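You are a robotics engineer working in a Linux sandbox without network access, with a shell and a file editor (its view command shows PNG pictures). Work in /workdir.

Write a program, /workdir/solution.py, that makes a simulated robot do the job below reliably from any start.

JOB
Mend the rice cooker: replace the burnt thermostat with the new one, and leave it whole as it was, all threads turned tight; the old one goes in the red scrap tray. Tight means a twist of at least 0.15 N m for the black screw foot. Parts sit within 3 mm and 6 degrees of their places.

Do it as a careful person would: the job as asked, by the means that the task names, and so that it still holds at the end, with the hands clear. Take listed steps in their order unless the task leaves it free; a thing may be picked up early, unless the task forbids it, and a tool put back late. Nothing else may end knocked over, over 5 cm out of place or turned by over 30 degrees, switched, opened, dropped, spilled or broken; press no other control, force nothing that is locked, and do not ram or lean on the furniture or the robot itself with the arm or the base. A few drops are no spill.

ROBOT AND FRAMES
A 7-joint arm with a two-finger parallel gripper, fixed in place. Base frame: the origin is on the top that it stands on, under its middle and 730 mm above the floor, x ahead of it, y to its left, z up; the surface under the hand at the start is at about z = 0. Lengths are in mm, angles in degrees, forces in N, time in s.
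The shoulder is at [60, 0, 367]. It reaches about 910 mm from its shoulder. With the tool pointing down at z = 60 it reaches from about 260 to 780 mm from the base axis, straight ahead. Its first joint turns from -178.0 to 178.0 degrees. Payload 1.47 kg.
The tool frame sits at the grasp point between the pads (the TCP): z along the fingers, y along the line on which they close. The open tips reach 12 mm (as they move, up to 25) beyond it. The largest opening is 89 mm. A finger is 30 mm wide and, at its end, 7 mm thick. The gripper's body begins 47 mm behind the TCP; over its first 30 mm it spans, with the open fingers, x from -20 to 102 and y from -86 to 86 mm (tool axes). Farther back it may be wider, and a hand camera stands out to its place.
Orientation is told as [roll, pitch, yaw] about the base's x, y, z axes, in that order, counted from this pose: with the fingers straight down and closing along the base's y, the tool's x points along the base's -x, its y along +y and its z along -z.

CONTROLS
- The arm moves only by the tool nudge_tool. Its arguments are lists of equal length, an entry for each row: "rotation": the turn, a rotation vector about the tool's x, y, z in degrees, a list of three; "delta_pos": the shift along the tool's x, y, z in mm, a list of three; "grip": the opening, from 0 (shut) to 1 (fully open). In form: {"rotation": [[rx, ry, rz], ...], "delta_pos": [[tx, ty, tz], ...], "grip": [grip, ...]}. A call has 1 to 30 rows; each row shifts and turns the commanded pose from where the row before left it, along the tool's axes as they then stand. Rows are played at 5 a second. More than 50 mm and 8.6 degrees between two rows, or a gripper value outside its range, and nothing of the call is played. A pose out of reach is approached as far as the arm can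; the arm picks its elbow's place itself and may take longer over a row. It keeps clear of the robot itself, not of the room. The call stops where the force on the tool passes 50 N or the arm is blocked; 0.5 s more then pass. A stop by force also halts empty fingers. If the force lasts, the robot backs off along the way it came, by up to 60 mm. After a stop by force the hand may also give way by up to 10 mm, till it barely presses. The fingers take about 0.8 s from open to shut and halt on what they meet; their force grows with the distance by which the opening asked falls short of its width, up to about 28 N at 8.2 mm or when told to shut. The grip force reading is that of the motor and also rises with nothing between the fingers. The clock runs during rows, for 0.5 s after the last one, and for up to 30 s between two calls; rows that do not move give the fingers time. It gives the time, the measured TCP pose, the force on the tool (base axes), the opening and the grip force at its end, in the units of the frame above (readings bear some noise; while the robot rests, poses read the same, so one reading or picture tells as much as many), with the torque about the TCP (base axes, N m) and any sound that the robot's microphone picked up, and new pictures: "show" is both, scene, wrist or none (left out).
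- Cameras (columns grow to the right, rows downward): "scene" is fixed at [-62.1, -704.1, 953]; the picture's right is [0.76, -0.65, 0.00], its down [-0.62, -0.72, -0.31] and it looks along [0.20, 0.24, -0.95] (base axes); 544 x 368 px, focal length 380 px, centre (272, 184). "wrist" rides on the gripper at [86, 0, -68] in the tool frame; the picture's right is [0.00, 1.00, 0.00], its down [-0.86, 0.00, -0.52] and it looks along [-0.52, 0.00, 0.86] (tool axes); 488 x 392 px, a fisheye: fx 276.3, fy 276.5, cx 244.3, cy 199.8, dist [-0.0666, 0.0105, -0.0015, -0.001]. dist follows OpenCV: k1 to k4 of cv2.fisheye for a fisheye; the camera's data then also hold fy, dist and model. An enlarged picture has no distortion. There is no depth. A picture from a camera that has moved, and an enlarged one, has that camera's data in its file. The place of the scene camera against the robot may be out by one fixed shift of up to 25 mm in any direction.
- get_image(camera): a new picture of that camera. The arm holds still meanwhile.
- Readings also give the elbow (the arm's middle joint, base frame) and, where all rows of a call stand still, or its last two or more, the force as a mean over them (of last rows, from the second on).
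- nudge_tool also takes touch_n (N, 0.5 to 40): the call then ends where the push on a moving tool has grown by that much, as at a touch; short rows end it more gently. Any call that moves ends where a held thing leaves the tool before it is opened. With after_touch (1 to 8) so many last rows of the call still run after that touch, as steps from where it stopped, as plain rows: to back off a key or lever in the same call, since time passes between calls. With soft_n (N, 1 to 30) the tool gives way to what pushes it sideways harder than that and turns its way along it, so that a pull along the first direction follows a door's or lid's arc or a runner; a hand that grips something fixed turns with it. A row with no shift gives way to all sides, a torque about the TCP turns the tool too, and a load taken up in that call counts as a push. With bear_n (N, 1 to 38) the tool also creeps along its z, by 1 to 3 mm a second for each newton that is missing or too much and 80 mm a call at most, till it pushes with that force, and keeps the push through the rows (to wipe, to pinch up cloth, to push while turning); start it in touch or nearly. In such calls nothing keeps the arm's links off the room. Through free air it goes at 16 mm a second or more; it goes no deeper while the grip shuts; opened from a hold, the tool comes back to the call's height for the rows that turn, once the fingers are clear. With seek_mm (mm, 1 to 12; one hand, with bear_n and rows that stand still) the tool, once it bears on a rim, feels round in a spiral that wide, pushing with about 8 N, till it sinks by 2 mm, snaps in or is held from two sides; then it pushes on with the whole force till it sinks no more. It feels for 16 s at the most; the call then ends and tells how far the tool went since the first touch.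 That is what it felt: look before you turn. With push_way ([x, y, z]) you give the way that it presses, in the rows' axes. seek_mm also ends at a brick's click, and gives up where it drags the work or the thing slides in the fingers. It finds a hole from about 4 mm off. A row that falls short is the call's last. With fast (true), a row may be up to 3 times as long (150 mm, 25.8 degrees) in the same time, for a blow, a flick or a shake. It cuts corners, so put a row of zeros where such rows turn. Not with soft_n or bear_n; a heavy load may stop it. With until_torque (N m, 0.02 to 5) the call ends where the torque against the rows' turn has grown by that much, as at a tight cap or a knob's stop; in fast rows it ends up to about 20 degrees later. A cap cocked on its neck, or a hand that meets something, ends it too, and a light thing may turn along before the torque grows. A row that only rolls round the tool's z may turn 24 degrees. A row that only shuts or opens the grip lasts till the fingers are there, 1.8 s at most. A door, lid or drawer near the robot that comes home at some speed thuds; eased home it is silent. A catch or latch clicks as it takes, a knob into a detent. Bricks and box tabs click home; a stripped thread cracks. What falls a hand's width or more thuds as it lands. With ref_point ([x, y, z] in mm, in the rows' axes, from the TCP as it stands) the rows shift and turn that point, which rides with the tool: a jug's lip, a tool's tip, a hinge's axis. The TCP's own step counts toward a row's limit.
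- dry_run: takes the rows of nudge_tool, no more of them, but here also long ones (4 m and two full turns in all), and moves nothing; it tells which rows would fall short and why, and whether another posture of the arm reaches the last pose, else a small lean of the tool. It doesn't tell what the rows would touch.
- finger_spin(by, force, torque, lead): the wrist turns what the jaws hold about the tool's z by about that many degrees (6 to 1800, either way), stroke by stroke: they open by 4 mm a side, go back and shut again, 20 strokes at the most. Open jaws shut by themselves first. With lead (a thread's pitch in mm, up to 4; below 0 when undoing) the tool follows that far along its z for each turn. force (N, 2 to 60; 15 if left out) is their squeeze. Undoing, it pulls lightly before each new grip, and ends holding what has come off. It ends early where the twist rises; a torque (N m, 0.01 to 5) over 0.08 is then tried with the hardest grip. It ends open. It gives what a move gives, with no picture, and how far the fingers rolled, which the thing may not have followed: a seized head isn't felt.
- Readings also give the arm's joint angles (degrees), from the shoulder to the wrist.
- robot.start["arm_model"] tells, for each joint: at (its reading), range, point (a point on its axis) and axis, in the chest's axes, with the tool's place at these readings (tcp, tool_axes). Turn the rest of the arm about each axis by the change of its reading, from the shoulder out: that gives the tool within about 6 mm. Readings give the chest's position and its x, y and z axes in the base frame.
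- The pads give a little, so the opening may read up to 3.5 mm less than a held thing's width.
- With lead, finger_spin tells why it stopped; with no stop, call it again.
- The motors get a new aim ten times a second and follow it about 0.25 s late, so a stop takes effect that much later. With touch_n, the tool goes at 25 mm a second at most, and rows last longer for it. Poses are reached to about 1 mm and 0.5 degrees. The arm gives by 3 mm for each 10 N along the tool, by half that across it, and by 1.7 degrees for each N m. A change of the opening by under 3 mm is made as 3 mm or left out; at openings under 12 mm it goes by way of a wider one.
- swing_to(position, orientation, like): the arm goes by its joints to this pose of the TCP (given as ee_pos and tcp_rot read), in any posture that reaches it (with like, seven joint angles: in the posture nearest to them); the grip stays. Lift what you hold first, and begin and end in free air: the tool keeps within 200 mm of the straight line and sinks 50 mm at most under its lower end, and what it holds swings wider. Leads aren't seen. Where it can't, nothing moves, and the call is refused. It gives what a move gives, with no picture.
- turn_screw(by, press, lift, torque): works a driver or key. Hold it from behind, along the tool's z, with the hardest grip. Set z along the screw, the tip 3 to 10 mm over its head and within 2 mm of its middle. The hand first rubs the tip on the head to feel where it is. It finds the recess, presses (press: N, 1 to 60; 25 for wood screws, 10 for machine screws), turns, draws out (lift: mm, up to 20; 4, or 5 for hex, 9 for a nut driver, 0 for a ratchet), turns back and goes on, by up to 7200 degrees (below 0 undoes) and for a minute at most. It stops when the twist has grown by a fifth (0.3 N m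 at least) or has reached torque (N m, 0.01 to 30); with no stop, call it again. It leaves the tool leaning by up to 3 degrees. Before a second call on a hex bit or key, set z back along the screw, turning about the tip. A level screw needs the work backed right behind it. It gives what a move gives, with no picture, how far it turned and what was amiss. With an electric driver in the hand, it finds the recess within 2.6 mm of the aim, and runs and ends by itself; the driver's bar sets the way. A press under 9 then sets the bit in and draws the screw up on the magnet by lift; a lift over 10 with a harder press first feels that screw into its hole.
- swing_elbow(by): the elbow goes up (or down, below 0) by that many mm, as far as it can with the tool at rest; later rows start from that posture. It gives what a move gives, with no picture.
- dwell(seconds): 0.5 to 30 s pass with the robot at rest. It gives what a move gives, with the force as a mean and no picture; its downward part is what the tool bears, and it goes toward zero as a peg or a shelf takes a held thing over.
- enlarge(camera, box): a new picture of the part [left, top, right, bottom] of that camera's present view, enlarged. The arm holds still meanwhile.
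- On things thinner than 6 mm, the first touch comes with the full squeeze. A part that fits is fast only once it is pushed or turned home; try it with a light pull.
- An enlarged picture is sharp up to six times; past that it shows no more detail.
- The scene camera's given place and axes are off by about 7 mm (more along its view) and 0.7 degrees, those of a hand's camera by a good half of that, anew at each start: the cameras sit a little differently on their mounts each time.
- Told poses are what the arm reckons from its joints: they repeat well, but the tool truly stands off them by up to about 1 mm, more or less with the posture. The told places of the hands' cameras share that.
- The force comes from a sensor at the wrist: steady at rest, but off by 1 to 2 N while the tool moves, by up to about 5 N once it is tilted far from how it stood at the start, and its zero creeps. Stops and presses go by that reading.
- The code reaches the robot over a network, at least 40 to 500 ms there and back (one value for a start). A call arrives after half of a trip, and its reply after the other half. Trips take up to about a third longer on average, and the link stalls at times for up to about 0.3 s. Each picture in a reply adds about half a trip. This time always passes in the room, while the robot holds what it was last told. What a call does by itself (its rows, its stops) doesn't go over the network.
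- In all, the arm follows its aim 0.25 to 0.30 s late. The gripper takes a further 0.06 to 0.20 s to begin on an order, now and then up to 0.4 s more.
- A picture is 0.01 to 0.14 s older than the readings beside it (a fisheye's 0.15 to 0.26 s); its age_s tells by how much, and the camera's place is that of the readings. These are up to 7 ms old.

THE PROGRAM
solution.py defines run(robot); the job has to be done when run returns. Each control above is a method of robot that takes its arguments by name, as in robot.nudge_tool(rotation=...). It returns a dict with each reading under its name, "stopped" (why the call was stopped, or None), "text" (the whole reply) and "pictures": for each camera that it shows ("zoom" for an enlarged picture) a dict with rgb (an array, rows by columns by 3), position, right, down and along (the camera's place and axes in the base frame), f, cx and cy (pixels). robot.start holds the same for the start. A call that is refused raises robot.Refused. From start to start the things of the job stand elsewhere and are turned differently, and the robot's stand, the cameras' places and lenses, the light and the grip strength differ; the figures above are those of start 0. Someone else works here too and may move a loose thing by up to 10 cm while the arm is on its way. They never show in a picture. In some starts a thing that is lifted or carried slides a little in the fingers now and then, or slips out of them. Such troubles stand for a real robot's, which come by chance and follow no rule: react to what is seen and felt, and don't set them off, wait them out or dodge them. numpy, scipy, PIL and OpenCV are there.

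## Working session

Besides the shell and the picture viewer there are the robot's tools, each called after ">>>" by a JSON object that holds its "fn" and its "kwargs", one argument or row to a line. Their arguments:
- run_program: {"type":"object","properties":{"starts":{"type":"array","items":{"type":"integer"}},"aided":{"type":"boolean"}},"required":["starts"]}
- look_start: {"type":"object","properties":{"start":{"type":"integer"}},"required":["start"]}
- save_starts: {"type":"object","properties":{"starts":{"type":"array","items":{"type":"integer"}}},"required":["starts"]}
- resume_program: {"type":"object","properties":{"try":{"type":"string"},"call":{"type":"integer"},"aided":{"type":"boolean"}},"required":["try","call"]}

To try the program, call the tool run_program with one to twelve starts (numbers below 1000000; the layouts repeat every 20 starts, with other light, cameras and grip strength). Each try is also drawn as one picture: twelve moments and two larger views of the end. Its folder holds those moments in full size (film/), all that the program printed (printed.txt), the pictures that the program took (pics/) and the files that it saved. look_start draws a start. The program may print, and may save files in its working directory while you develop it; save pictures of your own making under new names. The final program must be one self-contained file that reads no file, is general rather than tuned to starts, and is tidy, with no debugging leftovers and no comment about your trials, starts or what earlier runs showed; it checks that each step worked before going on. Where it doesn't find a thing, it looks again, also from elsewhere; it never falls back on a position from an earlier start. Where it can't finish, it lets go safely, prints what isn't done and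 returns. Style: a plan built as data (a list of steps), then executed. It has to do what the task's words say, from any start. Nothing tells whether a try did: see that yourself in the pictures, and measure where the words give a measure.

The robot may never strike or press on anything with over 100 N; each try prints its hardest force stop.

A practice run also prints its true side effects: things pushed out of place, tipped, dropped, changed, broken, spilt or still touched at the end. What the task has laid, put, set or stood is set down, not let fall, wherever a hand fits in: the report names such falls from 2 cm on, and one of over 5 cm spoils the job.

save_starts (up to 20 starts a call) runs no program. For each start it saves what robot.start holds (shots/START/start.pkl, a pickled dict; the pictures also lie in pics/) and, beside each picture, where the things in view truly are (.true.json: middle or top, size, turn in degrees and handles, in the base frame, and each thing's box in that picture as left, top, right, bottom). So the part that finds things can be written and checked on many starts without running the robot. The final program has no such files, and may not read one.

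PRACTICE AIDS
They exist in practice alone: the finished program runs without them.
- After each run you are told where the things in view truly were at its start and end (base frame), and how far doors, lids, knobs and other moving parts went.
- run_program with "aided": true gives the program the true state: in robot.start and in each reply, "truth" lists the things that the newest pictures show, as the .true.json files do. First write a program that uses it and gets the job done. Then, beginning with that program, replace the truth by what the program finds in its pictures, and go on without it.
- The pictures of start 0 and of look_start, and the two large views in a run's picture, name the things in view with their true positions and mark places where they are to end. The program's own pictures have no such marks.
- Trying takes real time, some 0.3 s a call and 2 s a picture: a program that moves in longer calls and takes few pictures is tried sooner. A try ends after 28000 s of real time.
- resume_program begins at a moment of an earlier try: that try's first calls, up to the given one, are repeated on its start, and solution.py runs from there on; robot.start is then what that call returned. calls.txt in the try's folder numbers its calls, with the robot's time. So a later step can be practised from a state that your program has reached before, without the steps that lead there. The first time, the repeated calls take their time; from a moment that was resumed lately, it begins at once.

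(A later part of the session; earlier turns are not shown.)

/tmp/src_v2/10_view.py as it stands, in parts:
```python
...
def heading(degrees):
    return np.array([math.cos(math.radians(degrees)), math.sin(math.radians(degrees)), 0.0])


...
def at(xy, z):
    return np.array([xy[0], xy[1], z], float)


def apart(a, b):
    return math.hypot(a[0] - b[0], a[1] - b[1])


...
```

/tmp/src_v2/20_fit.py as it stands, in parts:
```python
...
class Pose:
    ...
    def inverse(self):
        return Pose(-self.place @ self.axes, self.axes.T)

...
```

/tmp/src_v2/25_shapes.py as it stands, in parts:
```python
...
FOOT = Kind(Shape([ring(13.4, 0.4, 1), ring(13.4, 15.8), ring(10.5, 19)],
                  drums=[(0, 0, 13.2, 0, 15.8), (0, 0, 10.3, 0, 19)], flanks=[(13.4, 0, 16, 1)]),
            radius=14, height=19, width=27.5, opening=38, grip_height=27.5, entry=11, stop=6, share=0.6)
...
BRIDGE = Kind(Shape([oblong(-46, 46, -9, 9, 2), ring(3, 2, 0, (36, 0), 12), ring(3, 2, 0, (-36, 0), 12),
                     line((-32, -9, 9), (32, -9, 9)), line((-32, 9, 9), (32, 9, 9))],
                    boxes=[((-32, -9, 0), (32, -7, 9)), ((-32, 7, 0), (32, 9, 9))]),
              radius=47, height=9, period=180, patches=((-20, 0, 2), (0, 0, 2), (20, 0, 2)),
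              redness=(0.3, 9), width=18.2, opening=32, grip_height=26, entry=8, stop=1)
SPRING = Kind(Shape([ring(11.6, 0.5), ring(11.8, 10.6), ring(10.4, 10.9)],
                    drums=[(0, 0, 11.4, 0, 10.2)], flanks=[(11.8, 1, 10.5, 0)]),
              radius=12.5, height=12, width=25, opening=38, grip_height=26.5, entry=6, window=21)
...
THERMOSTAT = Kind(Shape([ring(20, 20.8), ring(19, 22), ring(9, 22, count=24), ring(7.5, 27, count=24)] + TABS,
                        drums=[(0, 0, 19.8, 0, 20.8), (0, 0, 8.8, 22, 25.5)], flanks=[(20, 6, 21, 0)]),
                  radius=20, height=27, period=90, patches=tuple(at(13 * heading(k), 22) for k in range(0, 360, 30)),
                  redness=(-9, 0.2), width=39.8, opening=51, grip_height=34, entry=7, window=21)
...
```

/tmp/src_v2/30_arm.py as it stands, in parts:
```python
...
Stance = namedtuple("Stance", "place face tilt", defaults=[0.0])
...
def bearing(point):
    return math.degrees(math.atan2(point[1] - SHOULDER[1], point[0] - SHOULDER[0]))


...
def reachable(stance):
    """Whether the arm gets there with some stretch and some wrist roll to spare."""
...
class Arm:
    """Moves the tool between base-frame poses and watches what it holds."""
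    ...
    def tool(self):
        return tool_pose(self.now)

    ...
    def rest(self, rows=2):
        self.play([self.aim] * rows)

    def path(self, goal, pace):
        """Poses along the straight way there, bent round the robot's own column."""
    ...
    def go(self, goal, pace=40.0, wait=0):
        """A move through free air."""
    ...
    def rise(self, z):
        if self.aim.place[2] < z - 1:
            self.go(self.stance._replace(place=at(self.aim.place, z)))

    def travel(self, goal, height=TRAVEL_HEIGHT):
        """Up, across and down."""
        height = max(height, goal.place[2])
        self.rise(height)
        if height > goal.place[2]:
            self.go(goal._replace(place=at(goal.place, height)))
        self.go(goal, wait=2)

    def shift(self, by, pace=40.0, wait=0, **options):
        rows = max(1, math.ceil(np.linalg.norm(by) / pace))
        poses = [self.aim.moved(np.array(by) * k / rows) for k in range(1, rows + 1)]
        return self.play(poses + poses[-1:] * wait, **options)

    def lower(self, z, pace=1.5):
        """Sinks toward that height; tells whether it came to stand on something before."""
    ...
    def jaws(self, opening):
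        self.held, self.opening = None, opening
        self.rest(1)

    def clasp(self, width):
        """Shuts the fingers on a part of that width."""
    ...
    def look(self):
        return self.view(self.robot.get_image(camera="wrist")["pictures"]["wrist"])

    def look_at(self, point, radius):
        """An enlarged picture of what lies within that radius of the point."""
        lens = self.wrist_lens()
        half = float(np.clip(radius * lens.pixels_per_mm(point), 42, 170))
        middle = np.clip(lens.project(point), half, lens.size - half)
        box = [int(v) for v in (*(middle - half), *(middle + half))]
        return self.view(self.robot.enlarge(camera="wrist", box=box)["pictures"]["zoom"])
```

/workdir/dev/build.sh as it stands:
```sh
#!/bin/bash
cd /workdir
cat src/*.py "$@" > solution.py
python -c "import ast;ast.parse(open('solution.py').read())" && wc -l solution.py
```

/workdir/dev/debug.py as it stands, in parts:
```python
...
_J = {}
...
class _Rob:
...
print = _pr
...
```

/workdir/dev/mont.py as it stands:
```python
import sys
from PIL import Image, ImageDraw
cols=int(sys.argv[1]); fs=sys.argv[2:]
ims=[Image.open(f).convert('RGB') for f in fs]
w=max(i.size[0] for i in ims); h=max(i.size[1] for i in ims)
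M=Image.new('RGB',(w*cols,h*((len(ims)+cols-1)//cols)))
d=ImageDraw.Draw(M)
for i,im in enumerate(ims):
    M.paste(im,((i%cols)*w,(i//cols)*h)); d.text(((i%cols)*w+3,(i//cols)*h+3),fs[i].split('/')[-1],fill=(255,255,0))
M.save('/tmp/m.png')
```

View /workdir/runs/014_start102/film/11_1765s.png

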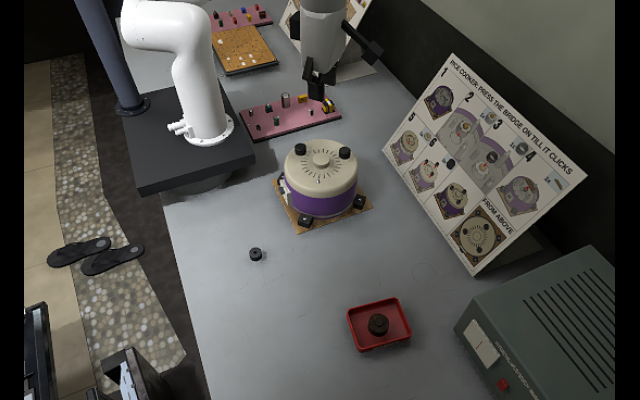

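```bash
cd /workdir; python - <<'E'
import pickle
F=pickle.load(open('runs/014_start102/fits.pkl','rb'))
for t in F[-1]['truth']: print(t)
for f in F:
    if f['n']>585 and f['n']<680: print(f['who'],f['kind'],f['n'],f['place'].round(0),round(f['share'],2),f['ok'])
E
ls runs/014_start102/pics | wc -l; grep -n -E 'enlar|get_i' runs/014_start102/log.txt | awk '{print NR-1, $0}' | sed -n '100,130p'
```

```text
{'name': 'new thermostat', 'centre': [267.0, -231.0, 78.0], 'size': [40.0, 40.0, 27.0], 'yaw': -90.0, 'tilt': 0, 'foot_top_z': [64.0, 91.0]}
{'name': 'cream base shell', 'centre': [267.0, -231.0, 107.0], 'size': [174.0, 174.0, 37.0], 'yaw': -90.0, 'tilt': 0, 'foot_top_z': [89.0, 126.0]}
{'name': 'black screw foot', 'centre': [327.0, -230.0, 122.0], 'size': [28.0, 28.0, 19.0], 'yaw': 176.0, 'tilt': 0, 'foot_top_z': [112.0, 131.0]}
{'name': 'black screw foot', 'centre': [61.0, -340.0, 10.0], 'size': [28.0, 28.0, 19.0], 'yaw': 28.0, 'tilt': 180, 'foot_top_z': [0.0, 19.0]}
{'name': 'black screw foot', 'centre': [237.0, -178.0, 122.0], 'size': [28.0, 28.0, 19.0], 'yaw': -111.0, 'tilt': 0, 'foot_top_z': [112.0, 131.0]}
{'name': 'burnt thermostat', 'centre': [230.0, -593.0, 18.0], 'size': [40.0, 40.0, 27.0], 'yaw': -98.0, 'tilt': 0, 'foot_top_z': [4.0, 31.0]}
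{'name': 'scrap tray', 'top': [231.0, -591.0, 4.0], 'size': [104.0, 79.0], 'yaw': -8.0}
{'name': 'rice cooker leaflet', 'centre': [572.0, -369.0, 133.0], 'size': [420.0, 193.0, 265.0], 'yaw': -92.0, 'tilt': 0, 'foot_top_z': [0.0, 265.0]}
{'name': 'green round capacitor', 'centre': [251.0, 48.0, 25.0], 'size': [16.0, 16.0, 30.0], 'yaw': 90.0, 'tilt': 0, 'foot_top_z': [10.0, 40.0]}
{'name': 'short white header', 'centre': [197.0, 48.0, 18.0], 'size': [14.0, 10.0, 16.0], 'yaw': -90.0, 'tilt': 0, 'foot_top_z': [10.0, 26.0]}
{'name': 'black round capacitor', 'centre': [359.0, 48.0, 22.0], 'size': [12.0, 12.0, 24.0], 'yaw': -90.0, 'tilt': 0, 'foot_top_z': [10.0, 34.0]}
{'name': 'large yellow transformer', 'centre': [413.0, 48.0, 27.0], 'size': [35.0, 32.0, 34.0], 'yaw': 90.0, 'tilt': 0, 'foot_top_z': [10.0, 44.0]}
in_cooker foot 592 [ 238. -283.  113.] 0.19 False
sight foot 596 [ 145. -291.    0.] 0.42 False
sight foot 598 [  56. -335.    0.] 0.34 False
sight foot 599 [ 145. -292.    0.] 0.32 False
sight foot 600 [ 184. -284.    0.] 0.41 False
sight foot 604 [  62. -333.    0.] 0.32 False
sight foot 605 [ 205. -153.    0.] 0.31 False
sight foot 606 [ 201. -307.    0.] 0.32 False
sight foot 609 [  60. -339.    0.] 0.57 False
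sight foot 610 [ 338. -307.    0.] 0.32 False
sight foot 611 [ 338. -307.    0.] 0.42 False
sight foot 614 [  60. -340.    0.] 0.67 True
sight foot 618 [  72. -338.    0.] 0.63 True
sight foot 623 [  73. -338.    0.] 0.54 False
sight foot 625 [  70. -340.    0.] 0.53 False
sight foot 626 [  72. -338.    0.] 0.67 True
sight foot 631 [  58. -339.    0.] 0.53 False
sight foot 633 [  58. -340.    0.] 0.57 False
sight foot 634 [  65. -340.    0.] 0.49 False
sight foot 635 [ 142. -327.    0.] 0.22 False
sight foot 639 [  72. -339.    0.] 0.42 False
sight foot 640 [ 192. -298.    0.] 0.36 False
sight foot 641 [ 184. -623.    0.] 0.44 False
sight foot 644 [  72. -342.    0.] 0.49 False
sight foot 645 [ 324. -318.    0.] 0.4 False
sight foot 646 [ 339. -307.    0.] 0.36 False
sight foot 649 [  71. -338.    0.] 0.39 False
sight foot 650 [ 197. -161.    0.] 0.28 False
sight foot 651 [ 195. -296.    0.] 0.32 False
sight foot 654 [ 190. -298.    0.] 0.36 False
sight foot 655 [ 189. -298.    0.] 0.33 False
sight foot 656 [ 191. -159.    0.] 0.34 False
sight foot 659 [  58. -339.    0.] 0.66 True
in_cooker foot 665 [ 237. -282.  111.] 0.18 False
sight foot 669 [  61. -338.    0.] 0.47 False
sight foot 671 [  61. -338.    0.] 0.46 False
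sight foot 672 [ 131. -421.    0.] 0.25 False
sight foot 673 [-107. -323.    0.] 0.25 False
sight foot 677 [  71. -342.    0.] 0.44 False
sight foot 678 [ 339. -307.    0.] 0.39 False
sight foot 679 [ 334. -313.    0.] 0.36 False
1084
99 777:   #611 enlarge [69, 37, 153, 121]
100 780:   #613 get_image 
101 781:   #614 enlarge [190, 123, 274, 207]
102 786:   #618 enlarge [191, 140, 301, 250]
103 792:   #623 enlarge [190, 141, 300, 252]
104 794:   #624 get_image 
105 795:   #625 enlarge [200, 167, 296, 263]
106 797:   #626 enlarge [196, 140, 298, 241]
107 803:   #631 enlarge [191, 141, 301, 251]
108 805:   #632 get_image 
109 806:   #633 enlarge [201, 163, 298, 260]
110 808:   #634 enlarge [198, 140, 299, 242]
111 810:   #635 enlarge [181, 30, 297, 146]
112 815:   #638 get_image 
113 816:   #639 enlarge [199, 73, 283, 157]
114 818:   #640 enlarge [224, 0, 308, 84]
115 820:   #641 enlarge [371, 111, 455, 195]
116 823:   #643 get_image 
117 824:   #644 enlarge [211, 66, 295, 150]
118 826:   #645 enlarge [46, 88, 130, 172]
119 828:   #646 enlarge [43, 92, 127, 176]
120 831:   #648 get_image 
121 832:   #649 enlarge [199, 60, 283, 144]
122 834:   #650 enlarge [337, 89, 421, 173]
123 836:   #651 enlarge [262, 122, 346, 206]
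124 839:   #653 get_image 
125 840:   #654 enlarge [165, 8, 249, 92]
126 842:   #655 enlarge [157, 13, 241, 97]
127 844:   #656 enlarge [262, 26, 346, 110]
128 847:   #658 get_image 
129 848:   #659 enlarge [339, 109, 423, 193]
```

```bash
cd /workdir; P=runs/014_start102/pics; ls $P | sed -n '195,215p' | tr '\n' ' '; python dev/mont.py 3 $P/101_*.png $P/102_*.png $P/103_*.png $P/104_*.png $P/105_*.png $P/106_*.png; cat $P/102_*.json
```

```text
1121_zoom.json 1121_zoom.png 1123_wrist.json 1123_wrist.png 1124_zoom.json 1124_zoom.png 1125_zoom.json 1125_zoom.png 1126_zoom.json 1126_zoom.png 1128_wrist.json 1128_wrist.png 1129_zoom.json 1129_zoom.png 1133_zoom.json 1133_zoom.png 1134_wrist.json 1134_wrist.png 1135_zoom.json 1135_zoom.png 1136_zoom.json Traceback (most recent call last):
  File "/workdir/dev/mont.py", line 4, in <module>
    ims=[Image.open(f).convert('RGB') for f in fs]
         ~~~~~~~~~~^^^
    fp = builtins.open(filename, "rb")
FileNotFoundError: [Errno 2] No such file or directory: 'runs/014_start102/pics/101_*.png'
cat: 'runs/014_start102/pics/102_*.json': No such file or directory
```

View /tmp/m.png

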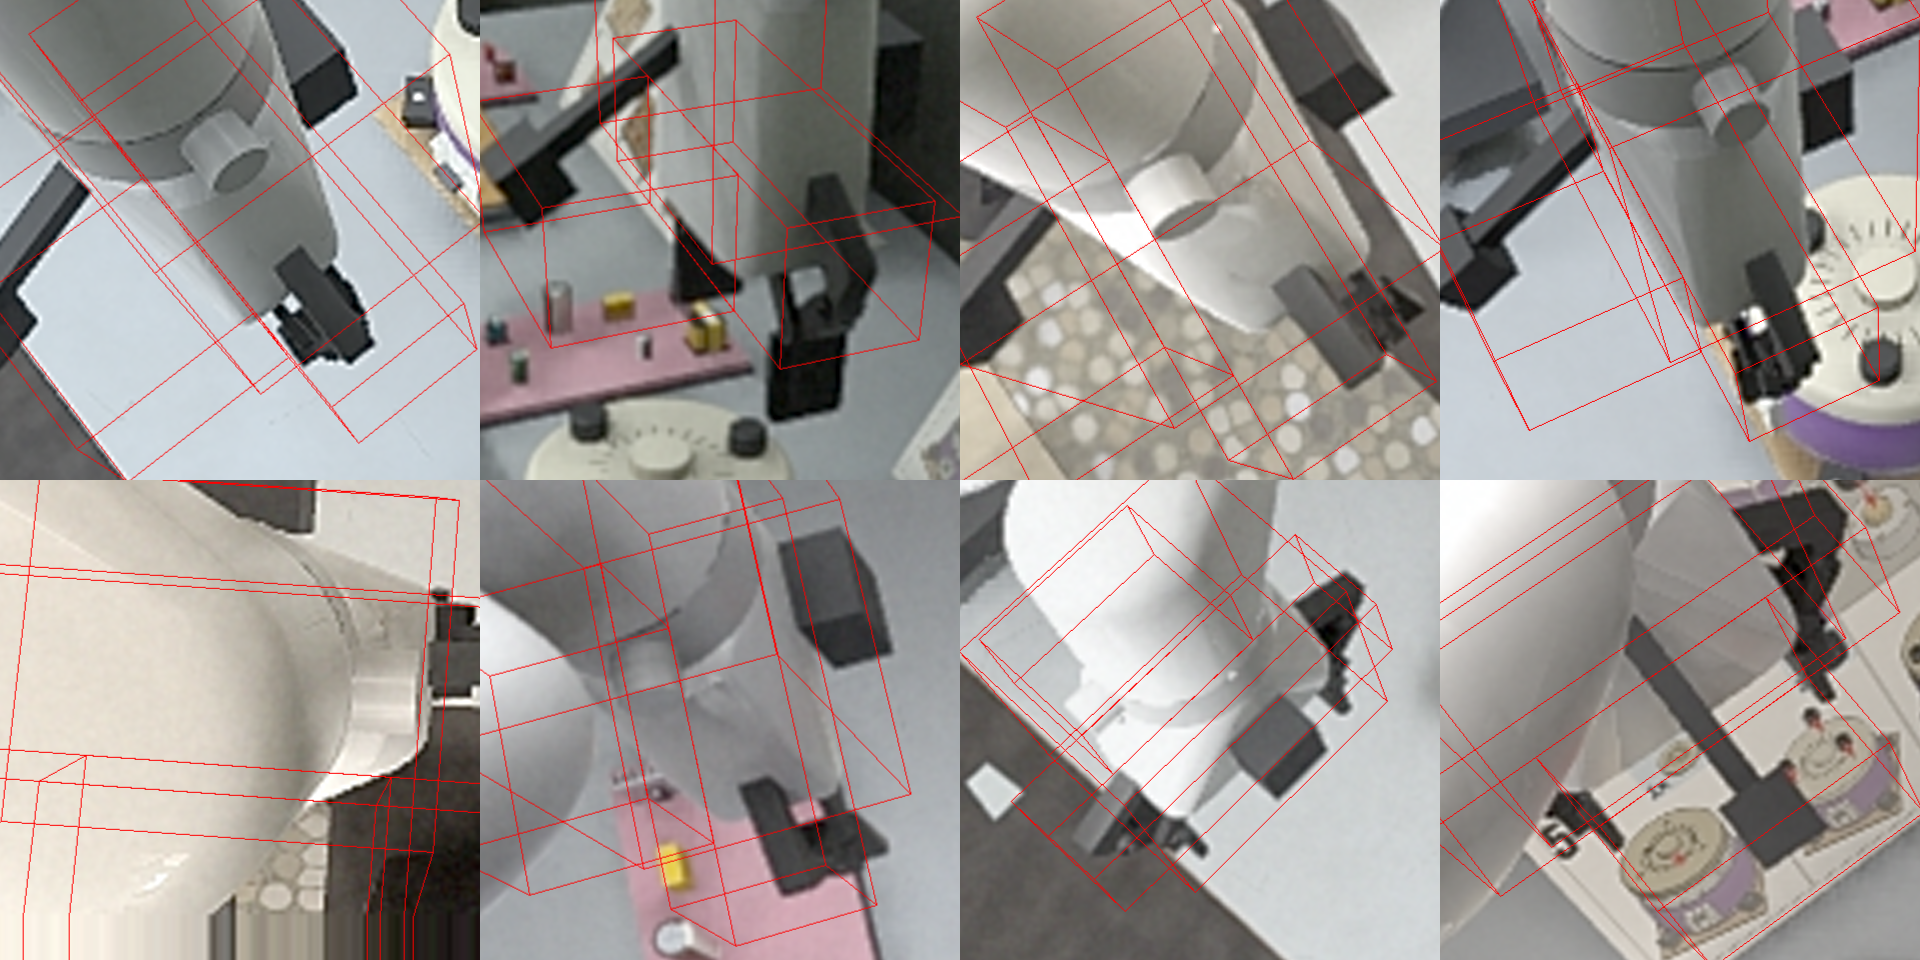

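```bash
cd /workdir; P=runs/014_start102/pics; ls $P | grep -E '^6[0-3]' | grep png | tr '\n' ' '; python dev/mont.py 3 $P/614_*.png $P/618_*.png $P/623_*.png $P/624_*.png $P/625_*.png $P/626_*.png
```

```text
624_zoom.png 625_zoom.png 627_zoom.png 628_zoom.png 633_zoom.png Traceback (most recent call last):
  File "/workdir/dev/mont.py", line 4, in <module>
    ims=[Image.open(f).convert('RGB') for f in fs]
         ~~~~~~~~~~^^^
    fp = builtins.open(filename, "rb")
FileNotFoundError: [Errno 2] No such file or directory: 'runs/014_start102/pics/614_*.png'
```

View /tmp/m.png

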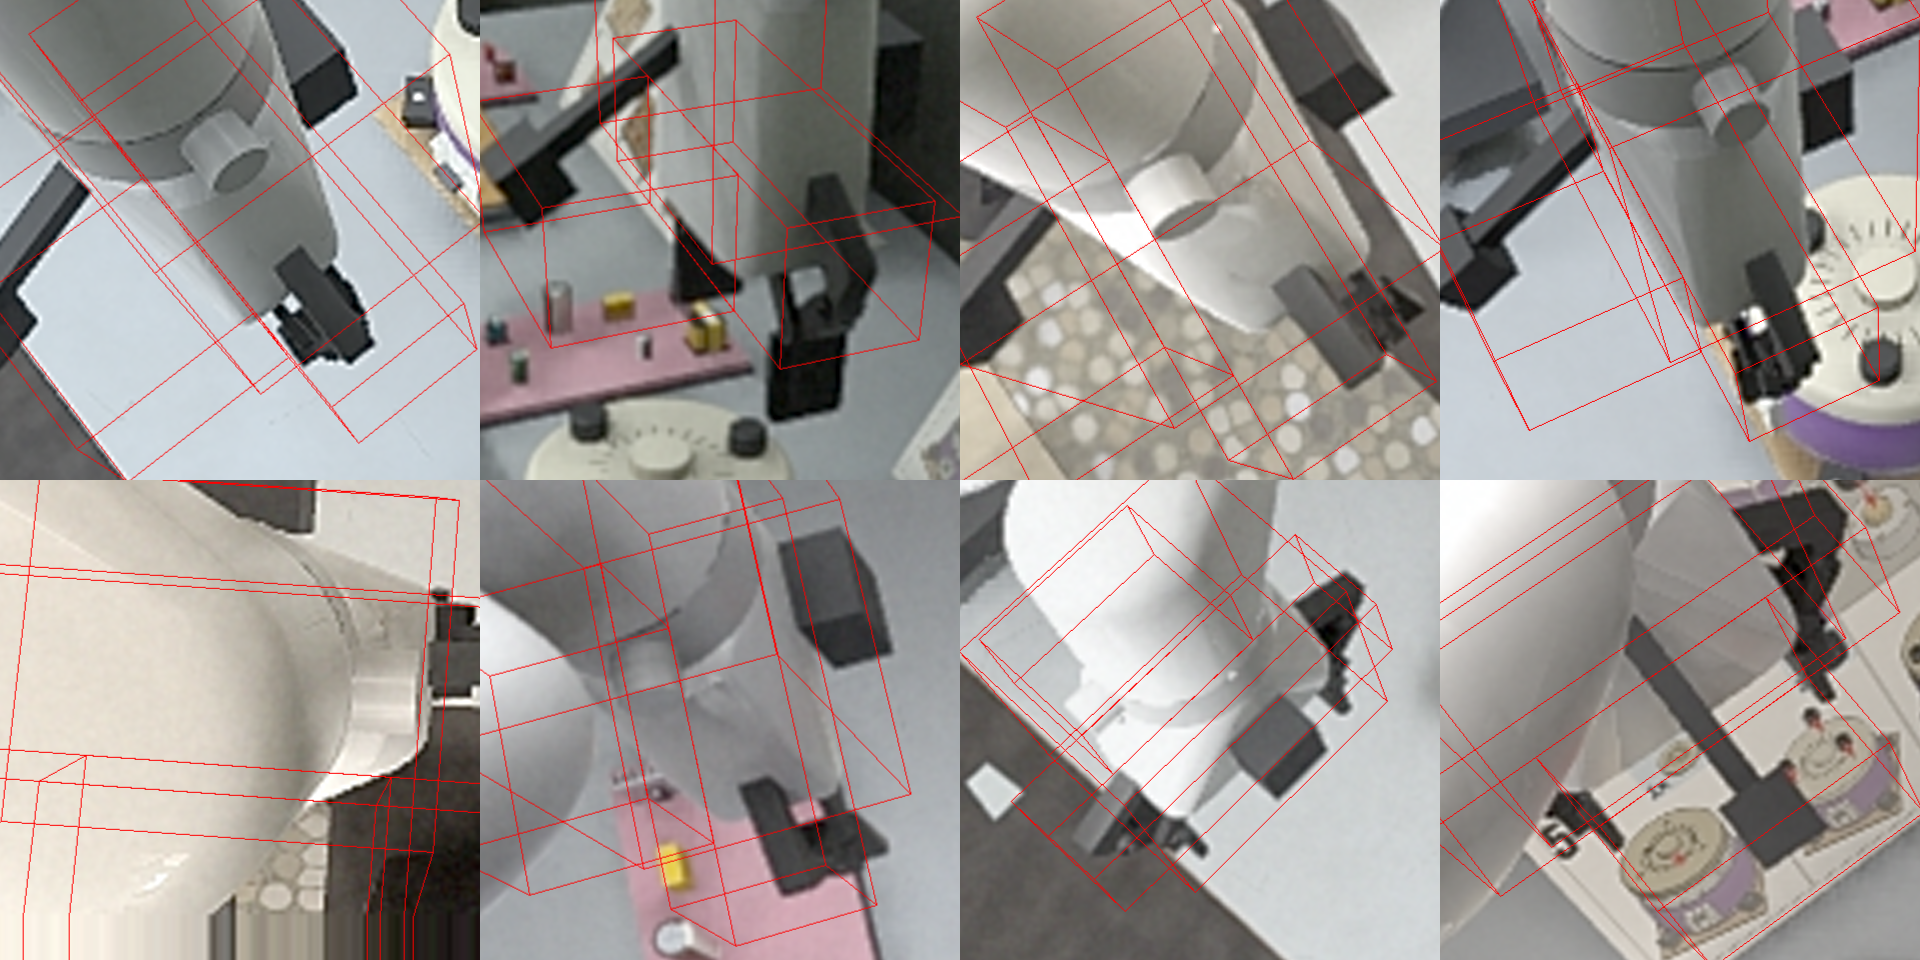

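```bash
cd /workdir; cat > dev/pic.py <<'E'
import glob,re,sys,os
def picmap(run):
    d=f'/workdir/runs/{run}'
    fs=sorted(glob.glob(d+'/pics/*.png'),key=lambda f:int(os.path.basename(f).split('_')[0]))
    fs=[f for f in fs if not os.path.basename(f).startswith('000_')]
    ns=[int(m.group(1)) for m in re.finditer(r'#(\d+) (enlarge|get_image)',open(d+'/log.txt').read())]
    assert len(fs)==len(ns),(len(fs),len(ns))
    return dict(zip(ns,fs))
if __name__=='__main__':
    m=picmap(sys.argv[1]); print(' '.join(m[int(n)] for n in sys.argv[2:]))
E
rm -f /tmp/m.png; ls runs/014_start102/pics | sort -n | head -12 | tr '\n' ' '; python dev/pic.py 014_start102 614 618 623 624 625 626 && python dev/mont.py 3 $(python dev/pic.py 014_start102 614 618 623 624 625 626)
```

```text
000_scene.json 000_scene.png 000_wrist.json 000_wrist.png 003_wrist.json 003_wrist.png 004_zoom.json 004_zoom.png 007_wrist.json 007_wrist.png 008_zoom.json 008_zoom.png /workdir/runs/014_start102/pics/670_zoom.png /workdir/runs/014_start102/pics/675_zoom.png /workdir/runs/014_start102/pics/680_zoom.png /workdir/runs/014_start102/pics/681_wrist.png /workdir/runs/014_start102/pics/682_zoom.png /workdir/runs/014_start102/pics/683_zoom.png
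```

View /tmp/m.png

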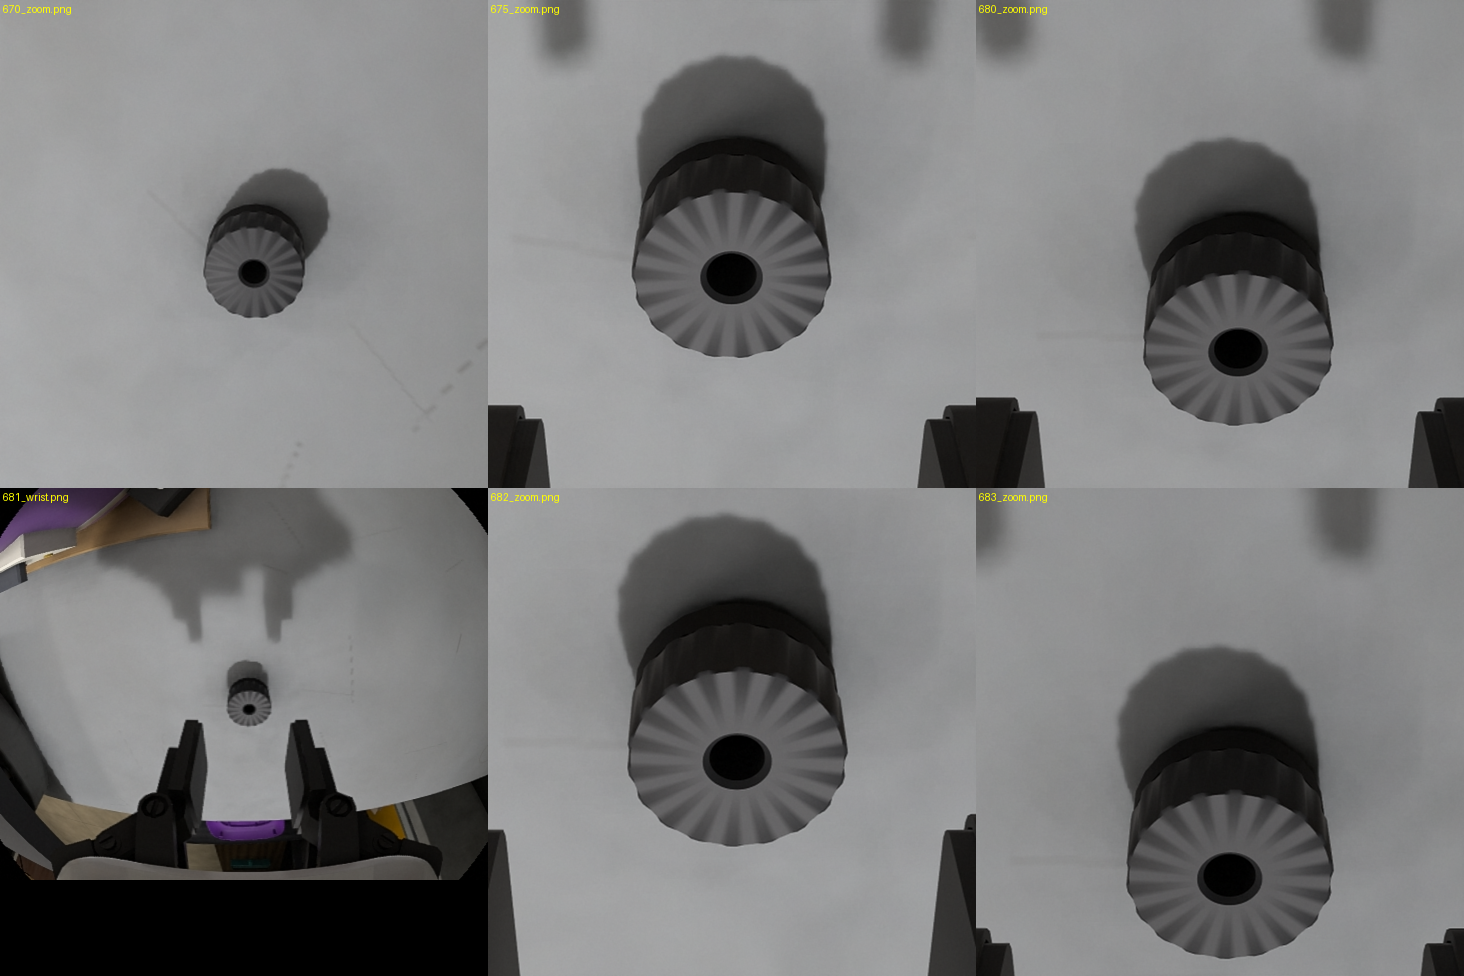

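```bash
cd /workdir; for s in 101 103 104 107; do echo == $s; grep -n -E '^ > put_in' -B3 runs/014_start$s/log.txt | head -4 | cut -c1-150; python - <<E
import pickle
F=pickle.load(open('runs/014_start$s/fits.pkl','rb')); print(F[-1]['mount'].round(2).tolist(), F[-1]['cooker'][0].round(1))
E
done; sed -n '300,304p' runs/014_start103/calls.txt | cut -c1-200
```

```text
== 101
397-  SEE sight tray #334 share 0.76 red 0.95 ok [825.51 151.47 0.00] yaw -6.6 lean 0.0 TRUE [825.0, 151.0, 4.0] z0 0 yaw 173.0 tilt None
398-   #335 enlarge [181, 0, 329, 147]
399-  SEE sight burnt #335 share 0.70 red 0.46 ok [818.27 160.07 4.00] yaw -7.4 lean 0.0 TRUE [817.0, 159.0, 18.0] z0 4.0 yaw -7.0 tilt 0
400: > put_in ['new thermostat']
[0.15, -2.8, 3.66, -0.16, 0.19, -0.35] [480.2 218.   89. ]
== 103
375-  SEE sight tray #312 share 0.99 red 1.07 ok [710.46 -262.35 0.00] yaw 172.8 lean 0.0 TRUE [710.0, -263.0, 4.0] z0 0 yaw 173.0 tilt None
376-   #313 enlarge [165, 0, 313, 147]
377-  SEE sight burnt #313 share 0.71 red 0.42 ok [710.33 -261.20 4.00] yaw 173.1 lean 0.0 TRUE [710.0, -262.0, 18.0] z0 4.0 yaw -97.0 tilt 0
378: > put_in ['new thermostat']
[2.62, -1.31, 2.34, 0.07, 0.09, -0.02] [ 492.8 -115.3   89. ]
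== 104
362-  SEE sight tray #299 share 0.99 red 0.94 ok [279.84 -542.95 0.00] yaw 161.4 lean 0.0 TRUE [280.0, -543.0, 4.0] z0 0 yaw -19.0 tilt None
363-   #300 enlarge [169, 11, 315, 157]
364-  SEE sight burnt #300 share 0.65 red 0.43 ok [279.09 -542.08 4.00] yaw 161.7 lean 0.0 TRUE [279.0, -542.0, 18.0] z0 4.0 yaw -108.0 tilt 0
365: > put_in ['new thermostat']
[-1.34, -0.9, -1.03, 0.6, 0.21, 0.13] [ 267.2 -329.9   89. ]
== 107
375-  SEE sight tray #312 share 0.77 red 1.23 ok [103.11 -657.60 0.00] yaw 13.1 lean 0.0 TRUE [104.0, -657.0, 4.0] z0 0 yaw 13.0 tilt None
376-   #313 enlarge [172, 52, 314, 194]
377-  SEE sight burnt #313 share 0.73 red 0.42 ok [104.05 -659.80 4.00] yaw 103.3 lean 0.0 TRUE [104.0, -659.0, 18.0] z0 4.0 yaw -77.0 tilt 0
378: > put_in ['new thermostat']
[0.81, -2.22, -1.07, 0.08, -0.25, -0.1] [ 217.4 -380.9   89. ]
300 493.5 s nudge_tool
301 493.6 s enlarge
302 494.1 s enlarge
303 496.8 s nudge_tool
304 498.6 s nudge_tool
```

```bash
cd /workdir; cat > dev/x_drop.py <<'E'

def run(robot):
    import os, random
    random.seed(os.urandom(4))
    r = _Rob(robot)
    r.start = r.nudge_tool(rotation=[[0,0,0]], delta_pos=[[0,0,-30]], grip=[0.6], show="both")
    arm = Arm(r)
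    MOUNTS = {492: [2.62, -1.31, 2.34, 0.07, 0.09, -0.02], 267: [-1.34, -0.9, -1.03, 0.6, 0.21, 0.13], 217: [0.81, -2.22, -1.07, 0.08, -0.25, -0.1]}
    T0 = r.start["truth"]
    print([(t["name"], t.get("centre")) for t in T0][:12])
    ck = [t for t in T0 if "cooker" in t["name"] and "leaflet" not in t["name"]]
    cx = ck[0].get("centre", ck[0].get("top"))[0] if ck else 492
    arm.mount = np.array(MOUNTS[min(MOUNTS, key=lambda k: abs(k - cx))])
    out = []
    def near(name, xy):
        ts = [t for t in _J["truth"] if name in t["name"]]
        return min(ts, key=lambda t: apart(t["centre"], xy)) if ts else None
    todo = [(k, t) for k, n in ((BRIDGE, "bridge"), (SPRING, "spring"), (THERMOSTAT, "new thermo"), (FOOT, "screw foot")) for t in T0 if n in t["name"]]
    for kind, t in todo:
        name = t["name"]
        try:
            for k in range(5):
                xy = t["centre"]
                face = bearing(xy)
                if kind is BRIDGE:
                    face = t["yaw"] + 180 * round((face - t["yaw"]) / 180)
                st = Stance(at(xy, kind.grip_height), face)
                if not reachable(st):
                    print(name, "unreachable"); break
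                arm.jaws(kind.opening + 6)
                arm.travel(st._replace(place=at(xy, 70)))
                arm.lower(kind.grip_height, pace=5)
                arm.clasp(kind.width)
                d = heading(random.uniform(0, 360))
                arm.rise(180)
                arm.go(Stance(at(xy, 180) - 70 * d, face + random.uniform(-30, 30)))
                poses = arm.path(Stance(at(xy, 180) + 40 * d, face), random.choice([15, 40]))
                rows = [b.inverse() @ a for b, a in zip([arm.aim] + poses, poses)]
                arm.now = r.nudge_tool(rotation=[Rotation.from_matrix(x.axes).as_rotvec(degrees=True).tolist() for x in rows],
                    delta_pos=[x.place.tolist() for x in rows], grip=[(kind.width - 12) / 88.7] * (len(rows) // 3 - 0) + [(kind.width + 3) / 88.7] * (len(rows) - len(rows) // 3))
                arm.aim = arm.tool; arm.held = None; arm.opening = kind.width + 3
                arm.jaws(kind.opening); arm.rest(6)
                arm.look()
                t2 = near(name, xy)
                print(name, k, t2 and (t2["centre"], t2["yaw"], t2["tilt"]), "moved", t2 and round(apart(t2["centre"], xy)))
                if t2 is None: break
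                t = t2
                if t["tilt"] > 10 or t["foot_top_z"][0] > 2:
                    for roll, z in ((0, 180), (-100, 90), (0, 90), (100, 90)):
                        arm.travel(Stance(at(t["centre"], z + (60 if t["foot_top_z"][0] > 2 else 0)), bearing(t["centre"]) - roll), 150)
                        v = arm.look_at(np.array(t["centre"]), kind.radius + 20)
                        out.append(dict(name=name, n=v.n, tool=(arm.tool.place, arm.tool.axes), width=arm.now["grip_width"], mount=arm.mount, truth=near(name, t["centre"])))
                    break
        except Trouble as e:
            print(name, e); arm.held = None; arm.jaws(60); arm.shift([0, 0, 100])
    _pk.dump(out, open("drops.pkl", "wb"))
E
dev/build.sh dev/debug.py dev/x_drop.py
```

```text
1573 solution.py
```

>>> {"fn": "resume_program", "kwargs": {
  "try": "014_start103",
  "call": 313,
  "aided": true
}}

```text
start 103: the program ran to its end; ended at 808 s after 194 calls; force stops 0; side effects: none; picture: runs/015_start103/film.png
truly, at the start (base frame, mm): new thermostat middle [579.0, -288.0, 14.0], turned 42.0 degrees; cream base shell middle [493.0, -115.0, 107.0], turned -45.0 degrees; black screw foot middle [535.0, -73.0, 121.0], turned -45.0 degrees; black screw foot middle [508.0, -173.0, 121.0], turned -45.0 degrees; black screw foot middle [435.0, -100.0, 121.0], turned -45.0 degrees; scrap tray top [710.0, -263.0, 4.0], turned 173.0 degrees; short white header middle [247.0, 32.0, 18.0], turned -45.0 degrees
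truly, at the end (base frame, mm): 
[('new thermostat', [579.0, -288.0, 14.0]), ('coil spring', [484.0, 85.0, 6.0]), ('cream base shell', [292.0, -265.0, 19.0]), ('metal bridge', [462.0, -435.0, 5.0]), ('black screw foot', [492.0, -315.0, 10.0]), ('black screw foot', [553.0, -366.0, 10.0]), ('black screw foot', [422.0, -336.0, 10.0]), ('burnt thermostat', [710.0, -262.0, 18.0]), ('scrap tray', None), ('red scrap tray', [710.0, -263.0, 13.0]), ('rice cooker leaflet', [776.0, -30.0, 133.0])]
metal bridge 0 ([399.0, -428.0, 5.0], -95.0, 0) moved 63
metal bridge 1 ([366.0, -409.0, 5.0], -154.0, 0) moved 38
metal bridge 2 ([345.0, -451.0, 5.0], -153.0, 0) moved 47
metal bridge 3 ([358.0, -467.0, 5.0], 170.0, 0) moved 21
metal bridge 4 ([386.0, -454.0, 5.0], 175.0, 0) moved 31
coil spring 0 ([506.0, 62.0, 6.0], 48.0, 0) moved 32
coil spring 1 ([508.0, 69.0, 6.0], 52.0, 0) moved 7
coil spring 2 ([503.0, 59.0, 6.0], 43.0, 0) moved 11
coil spring 3 ([513.0, 82.0, 6.0], 107.0, 180) moved 25
new thermostat 0 ([543.0, -285.0, 14.0], 144.0, 180) moved 36
black screw foot 0 ([422.0, -336.0, 10.0], -40.0, 0) moved 73
black screw foot 1 ([407.0, -316.0, 10.0], 67.0, 180) moved 25
black screw foot 0 None moved None
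black screw foot the fingers didn't close on it
```

>>> {"fn": "resume_program", "kwargs": {
  "try": "014_start104",
  "call": 300,
  "aided": true
}}

```text
start 104: the program ran to its end; ended at 742 s after 141 calls; force stops 0; side effects: none; picture: runs/016_start104/film.png
truly, at the start (base frame, mm): new thermostat middle [134.0, -578.0, 14.0], turned -134.0 degrees; cream base shell middle [267.0, -330.0, 107.0], turned -90.0 degrees; black screw foot middle [327.0, -330.0, 121.0], turned -90.0 degrees; black screw foot middle [237.0, -382.0, 121.0], turned -90.0 degrees; black screw foot middle [237.0, -278.0, 121.0], turned -90.0 degrees; scrap tray top [280.0, -543.0, 4.0], turned -19.0 degrees
truly, at the end (base frame, mm): 
[('new thermostat', [134.0, -578.0, 14.0]), ('coil spring', [487.0, -171.0, 6.0]), ('cream base shell', [17.0, -330.0, 19.0]), ('metal bridge', [17.0, -509.0, 5.0]), ('black screw foot', [107.0, -451.0, 10.0]), ('black screw foot', [167.0, -500.0, 10.0]), ('burnt thermostat', [279.0, -542.0, 18.0]), ('scrap tray', None), ('red scrap tray', [280.0, -543.0, 13.0]), ('rice cooker leaflet', [547.0, -513.0, 133.0])]
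metal bridge 0 ([21.0, -496.0, 5.0], -125.0, 0) moved 14
metal bridge 1 ([21.0, -480.0, 5.0], -88.0, 0) moved 16
metal bridge 2 ([70.0, -456.0, 5.0], -56.0, 180) moved 55
coil spring 0 ([504.0, -171.0, 6.0], -95.0, 180) moved 17
new thermostat 0 ([137.0, -491.0, 14.0], -173.0, 0) moved 87
new thermostat 1 ([118.0, -525.0, 14.0], 161.0, 0) moved 39
new thermostat 2 ([111.0, -511.0, 14.0], -87.0, 180) moved 16
black screw foot 0 None moved None
black screw foot the fingers didn't close on it
```

>>> {"fn": "resume_program", "kwargs": {
  "try": "014_start107",
  "call": 313,
  "aided": true
}}

```text
start 107: the program ran to its end; ended at 587 s after 67 calls; force stops 0; side effects: none; picture: runs/017_start107/film.png
truly, at the start (base frame, mm): new thermostat middle [271.0, -550.0, 14.0], turned -48.0 degrees; cream base shell middle [217.0, -380.0, 107.0], turned -90.0 degrees; metal bridge middle [217.0, -380.0, 103.0], turned -90.0 degrees; black screw foot middle [277.0, -380.0, 121.0], turned -90.0 degrees; black screw foot middle [187.0, -432.0, 121.0], turned -90.0 degrees; black screw foot middle [187.0, -328.0, 121.0], turned -90.0 degrees; scrap tray top [104.0, -657.0, 4.0], turned 13.0 degrees; large yellow transformer middle [363.0, -102.0, 27.0], turned 90.0 degrees; black round capacitor middle [309.0, -102.0, 22.0], turned -90.0 degrees; finned heat sink middle [364.0, -34.0, 28.0], turned -90.0 degrees; green round capacitor middle [201.0, -102.0, 25.0], turned 90.0 degrees; yellow block capacitor middle [309.0, -34.0, 22.0], turned 0.0 degrees; rice cooker leaflet middle [447.0, -578.0, 133.0], turned -92.0 degrees; large brown capacitor middle [255.0, -34.0, 32.0], turned 0.0 degrees
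truly, at the end (base frame, mm): 
[('new thermostat', [271.0, -550.0, 14.0]), ('coil spring', [207.0, -601.0, 6.0]), ('cream base shell', [-33.0, -381.0, 19.0]), ('metal bridge', [-32.0, -560.0, 5.0]), ('black screw foot', [57.0, -501.0, 10.0]), ('black screw foot', [117.0, -550.0, 10.0]), ('black screw foot', [366.0, -242.0, 10.0]), ('burnt thermostat', [104.0, -659.0, 18.0]), ('scrap tray', None), ('red scrap tray', [104.0, -657.0, 13.0]), ('rice cooker leaflet', [447.0, -578.0, 133.0])]
metal bridge 0 None moved None
coil spring 0 None moved None
new thermostat 0 None moved None
black screw foot 0 None moved None
black screw foot 0 None moved None
black screw foot 0 None moved None
```

>>> {"fn": "resume_program", "kwargs": {
  "try": "014_start103",
  "call": 313,
  "aided": true
}}

```text
start 103: the program ran to its end; ended at 619 s after 67 calls; force stops 0; side effects: none; picture: runs/018_start103/film.png
truly, at the start (base frame, mm): new thermostat middle [579.0, -288.0, 14.0], turned 42.0 degrees; cream base shell middle [493.0, -115.0, 107.0], turned -45.0 degrees; black screw foot middle [535.0, -73.0, 121.0], turned -45.0 degrees; black screw foot middle [508.0, -173.0, 121.0], turned -45.0 degrees; black screw foot middle [435.0, -100.0, 121.0], turned -45.0 degrees; scrap tray top [710.0, -263.0, 4.0], turned 173.0 degrees; short white header middle [247.0, 32.0, 18.0], turned -45.0 degrees
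truly, at the end (base frame, mm): 
[('new thermostat', [579.0, -288.0, 14.0]), ('coil spring', [484.0, 85.0, 6.0]), ('cream base shell', [292.0, -265.0, 19.0]), ('metal bridge', [462.0, -435.0, 5.0]), ('black screw foot', [492.0, -315.0, 10.0]), ('black screw foot', [553.0, -366.0, 10.0]), ('black screw foot', [422.0, -336.0, 10.0]), ('burnt thermostat', [710.0, -262.0, 18.0]), ('scrap tray', None), ('rice cooker leaflet', [776.0, -30.0, 133.0]), ('red scrap tray', [710.0, -263.0, 13.0])]
metal bridge 0 None moved None
coil spring 0 None moved None
new thermostat 0 None moved None
black screw foot 0 None moved None
black screw foot 0 None moved None
black screw foot 0 None moved None
```

```bash
cd /workdir; head -16 runs/018_start103/log.txt | cut -c1-170; ls runs/018_start103/pics | head; python dev/mont.py 3 $(ls runs/018_start103/pics/*wrist.png | tail -6)
```

```text
   #1 nudge n1 t514 p[625.3 -177.1 219.6] r[-0.1 0.2 134.8] F[0.2 -0.5 0.2] Tz-0.02 w53.6 g0.0 j3 25 j7 38 {'show': 'both'}  
!! [('new thermostat', [579.0, -288.0, 14.0]), ('coil spring', [484.0, 85.0, 6.0]), ('cream base shell', [292.0, -265.0, 19.0]), ('metal bridge', [462.0, -435.0, 5.0]), (
   #2 nudge n1 t515 p[625.3 -177.1 219.4] r[-0.1 0.2 134.8] F[0.2 -0.4 0.2] Tz-0.02 w37.7 g0.1 j3 25 j7 38   
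   #3 nudge n8 t517 p[462.5 -435.2 180.5] r[0.4 0.0 90.2] F[0.1 -0.4 0.3] Tz-0.02 w37.7 g0.0 j3 12 j7 48   
   #4 nudge n5 t519 p[461.9 -435.0 70.5] r[0.3 0.2 90.2] F[0.2 -0.7 -0.1] Tz-0.02 w37.7 g0.2 j3 9 j7 49   
   #5 nudge n9 t522 p[462.1 -435.8 26.5] r[0.3 0.2 90.2] F[0.2 -0.5 0.3] Tz-0.01 w37.7 g0.1 j3 9 j7 51 {'touch_n': 3.0}  
   #6 nudge n1 t523 p[462.0 -435.7 26.3] r[0.3 0.1 90.2] F[0.2 -0.6 0.3] Tz-0.01 w18.1 g27.5 j3 9 j7 50   
   #7 nudge n4 t524 p[462.0 -434.5 180.7] r[0.3 0.1 90.2] F[0.0 -0.5 0.0] Tz-0.02 w18.1 g27.8 j3 11 j7 48   
   #8 nudge n2 t526 p[525.3 -466.2 180.1] r[0.1 0.2 92.6] F[0.0 -0.5 -0.2] Tz-0.02 w18.1 g27.5 j3 12 j7 48   
   #9 nudge n3 t527 p[425.3 -417.5 180.8] r[0.3 0.3 90.2] F[0.1 -0.2 0.4] Tz-0.02 w21.1 g0.0 j3 11 j7 46   heard: thud
   #10 nudge n1 t528 p[426.1 -418.1 180.1] r[0.4 0.2 90.2] F[0.1 -0.4 0.1] Tz-0.01 w32.1 g0.0 j3 11 j7 46   
   #11 nudge n6 t530 p[426.0 -418.1 180.1] r[0.4 0.2 90.2] F[0.1 -0.3 0.1] Tz-0.02 w32.1 g0.0 j3 11 j7 46   
   #12 get_image 
!! metal bridge 0 None moved None
   #13 nudge n1 t531 p[426.0 -418.1 180.1] r[0.4 0.2 90.2] F[0.1 -0.3 0.1] Tz-0.01 w44.0 g0.0 j3 11 j7 46   
   #14 nudge n13 t535 p[485.3 84.5 182.0] r[0.1 0.1 -168.8] F[0.1 -0.5 0.3] Tz-0.03 w44.0 g0.0 j3 46 j7 8   
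360_zoom.json
360_zoom.png
361_scene.json
361_scene.png
361_wrist.json
361_wrist.png
372_wrist.json
372_wrist.png
384_wrist.json
384_wrist.png
```

View /tmp/m.png

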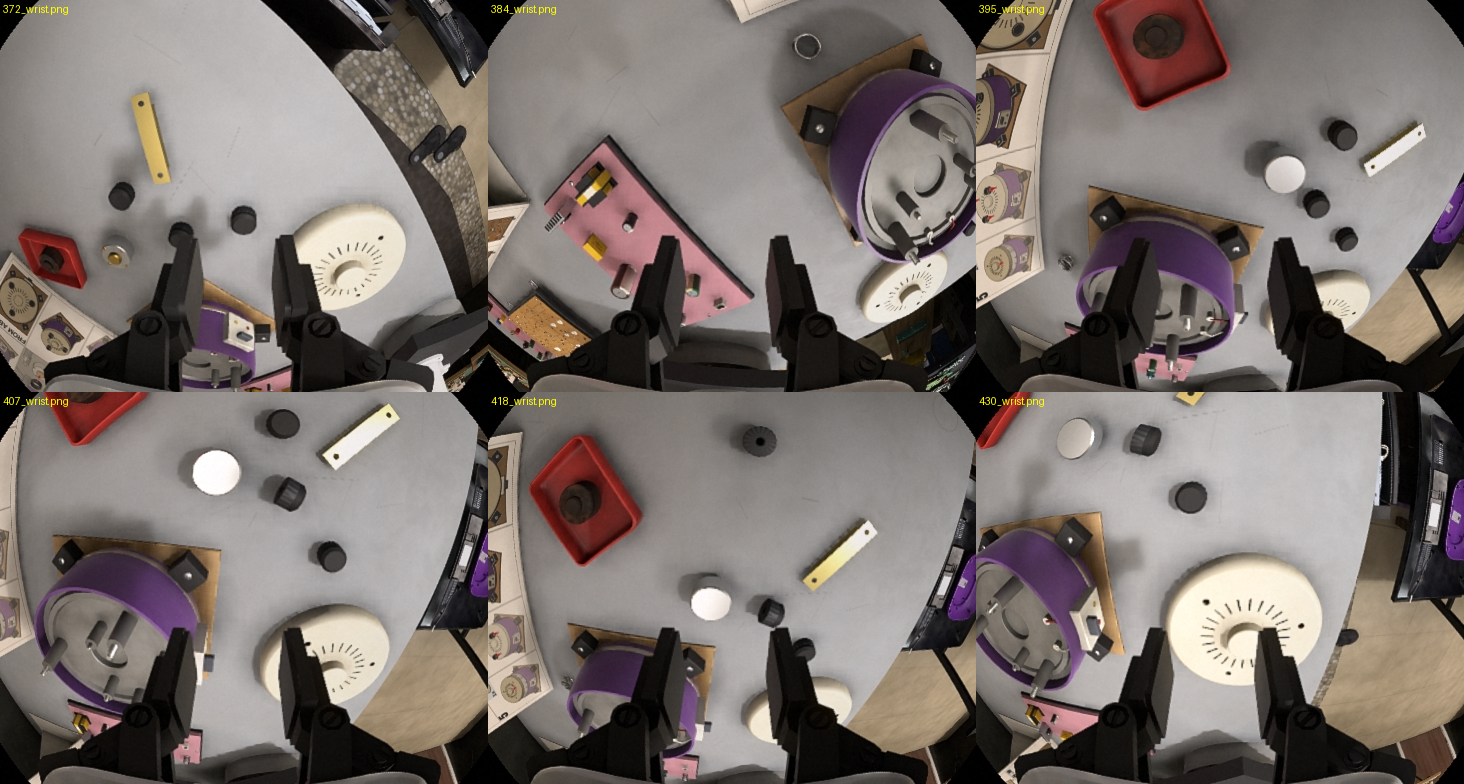

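```bash
cd /workdir; ls runs/015_start103/pics/*zoom.png runs/016_start104/pics/*zoom.png | wc -l; python dev/mont.py 4 $(ls runs/015_start103/pics/*zoom.png | sed -n '6,9p') $(ls runs/016_start104/pics/*zoom.png | sed -n '2,5p;10,13p')
```

```text
26
```

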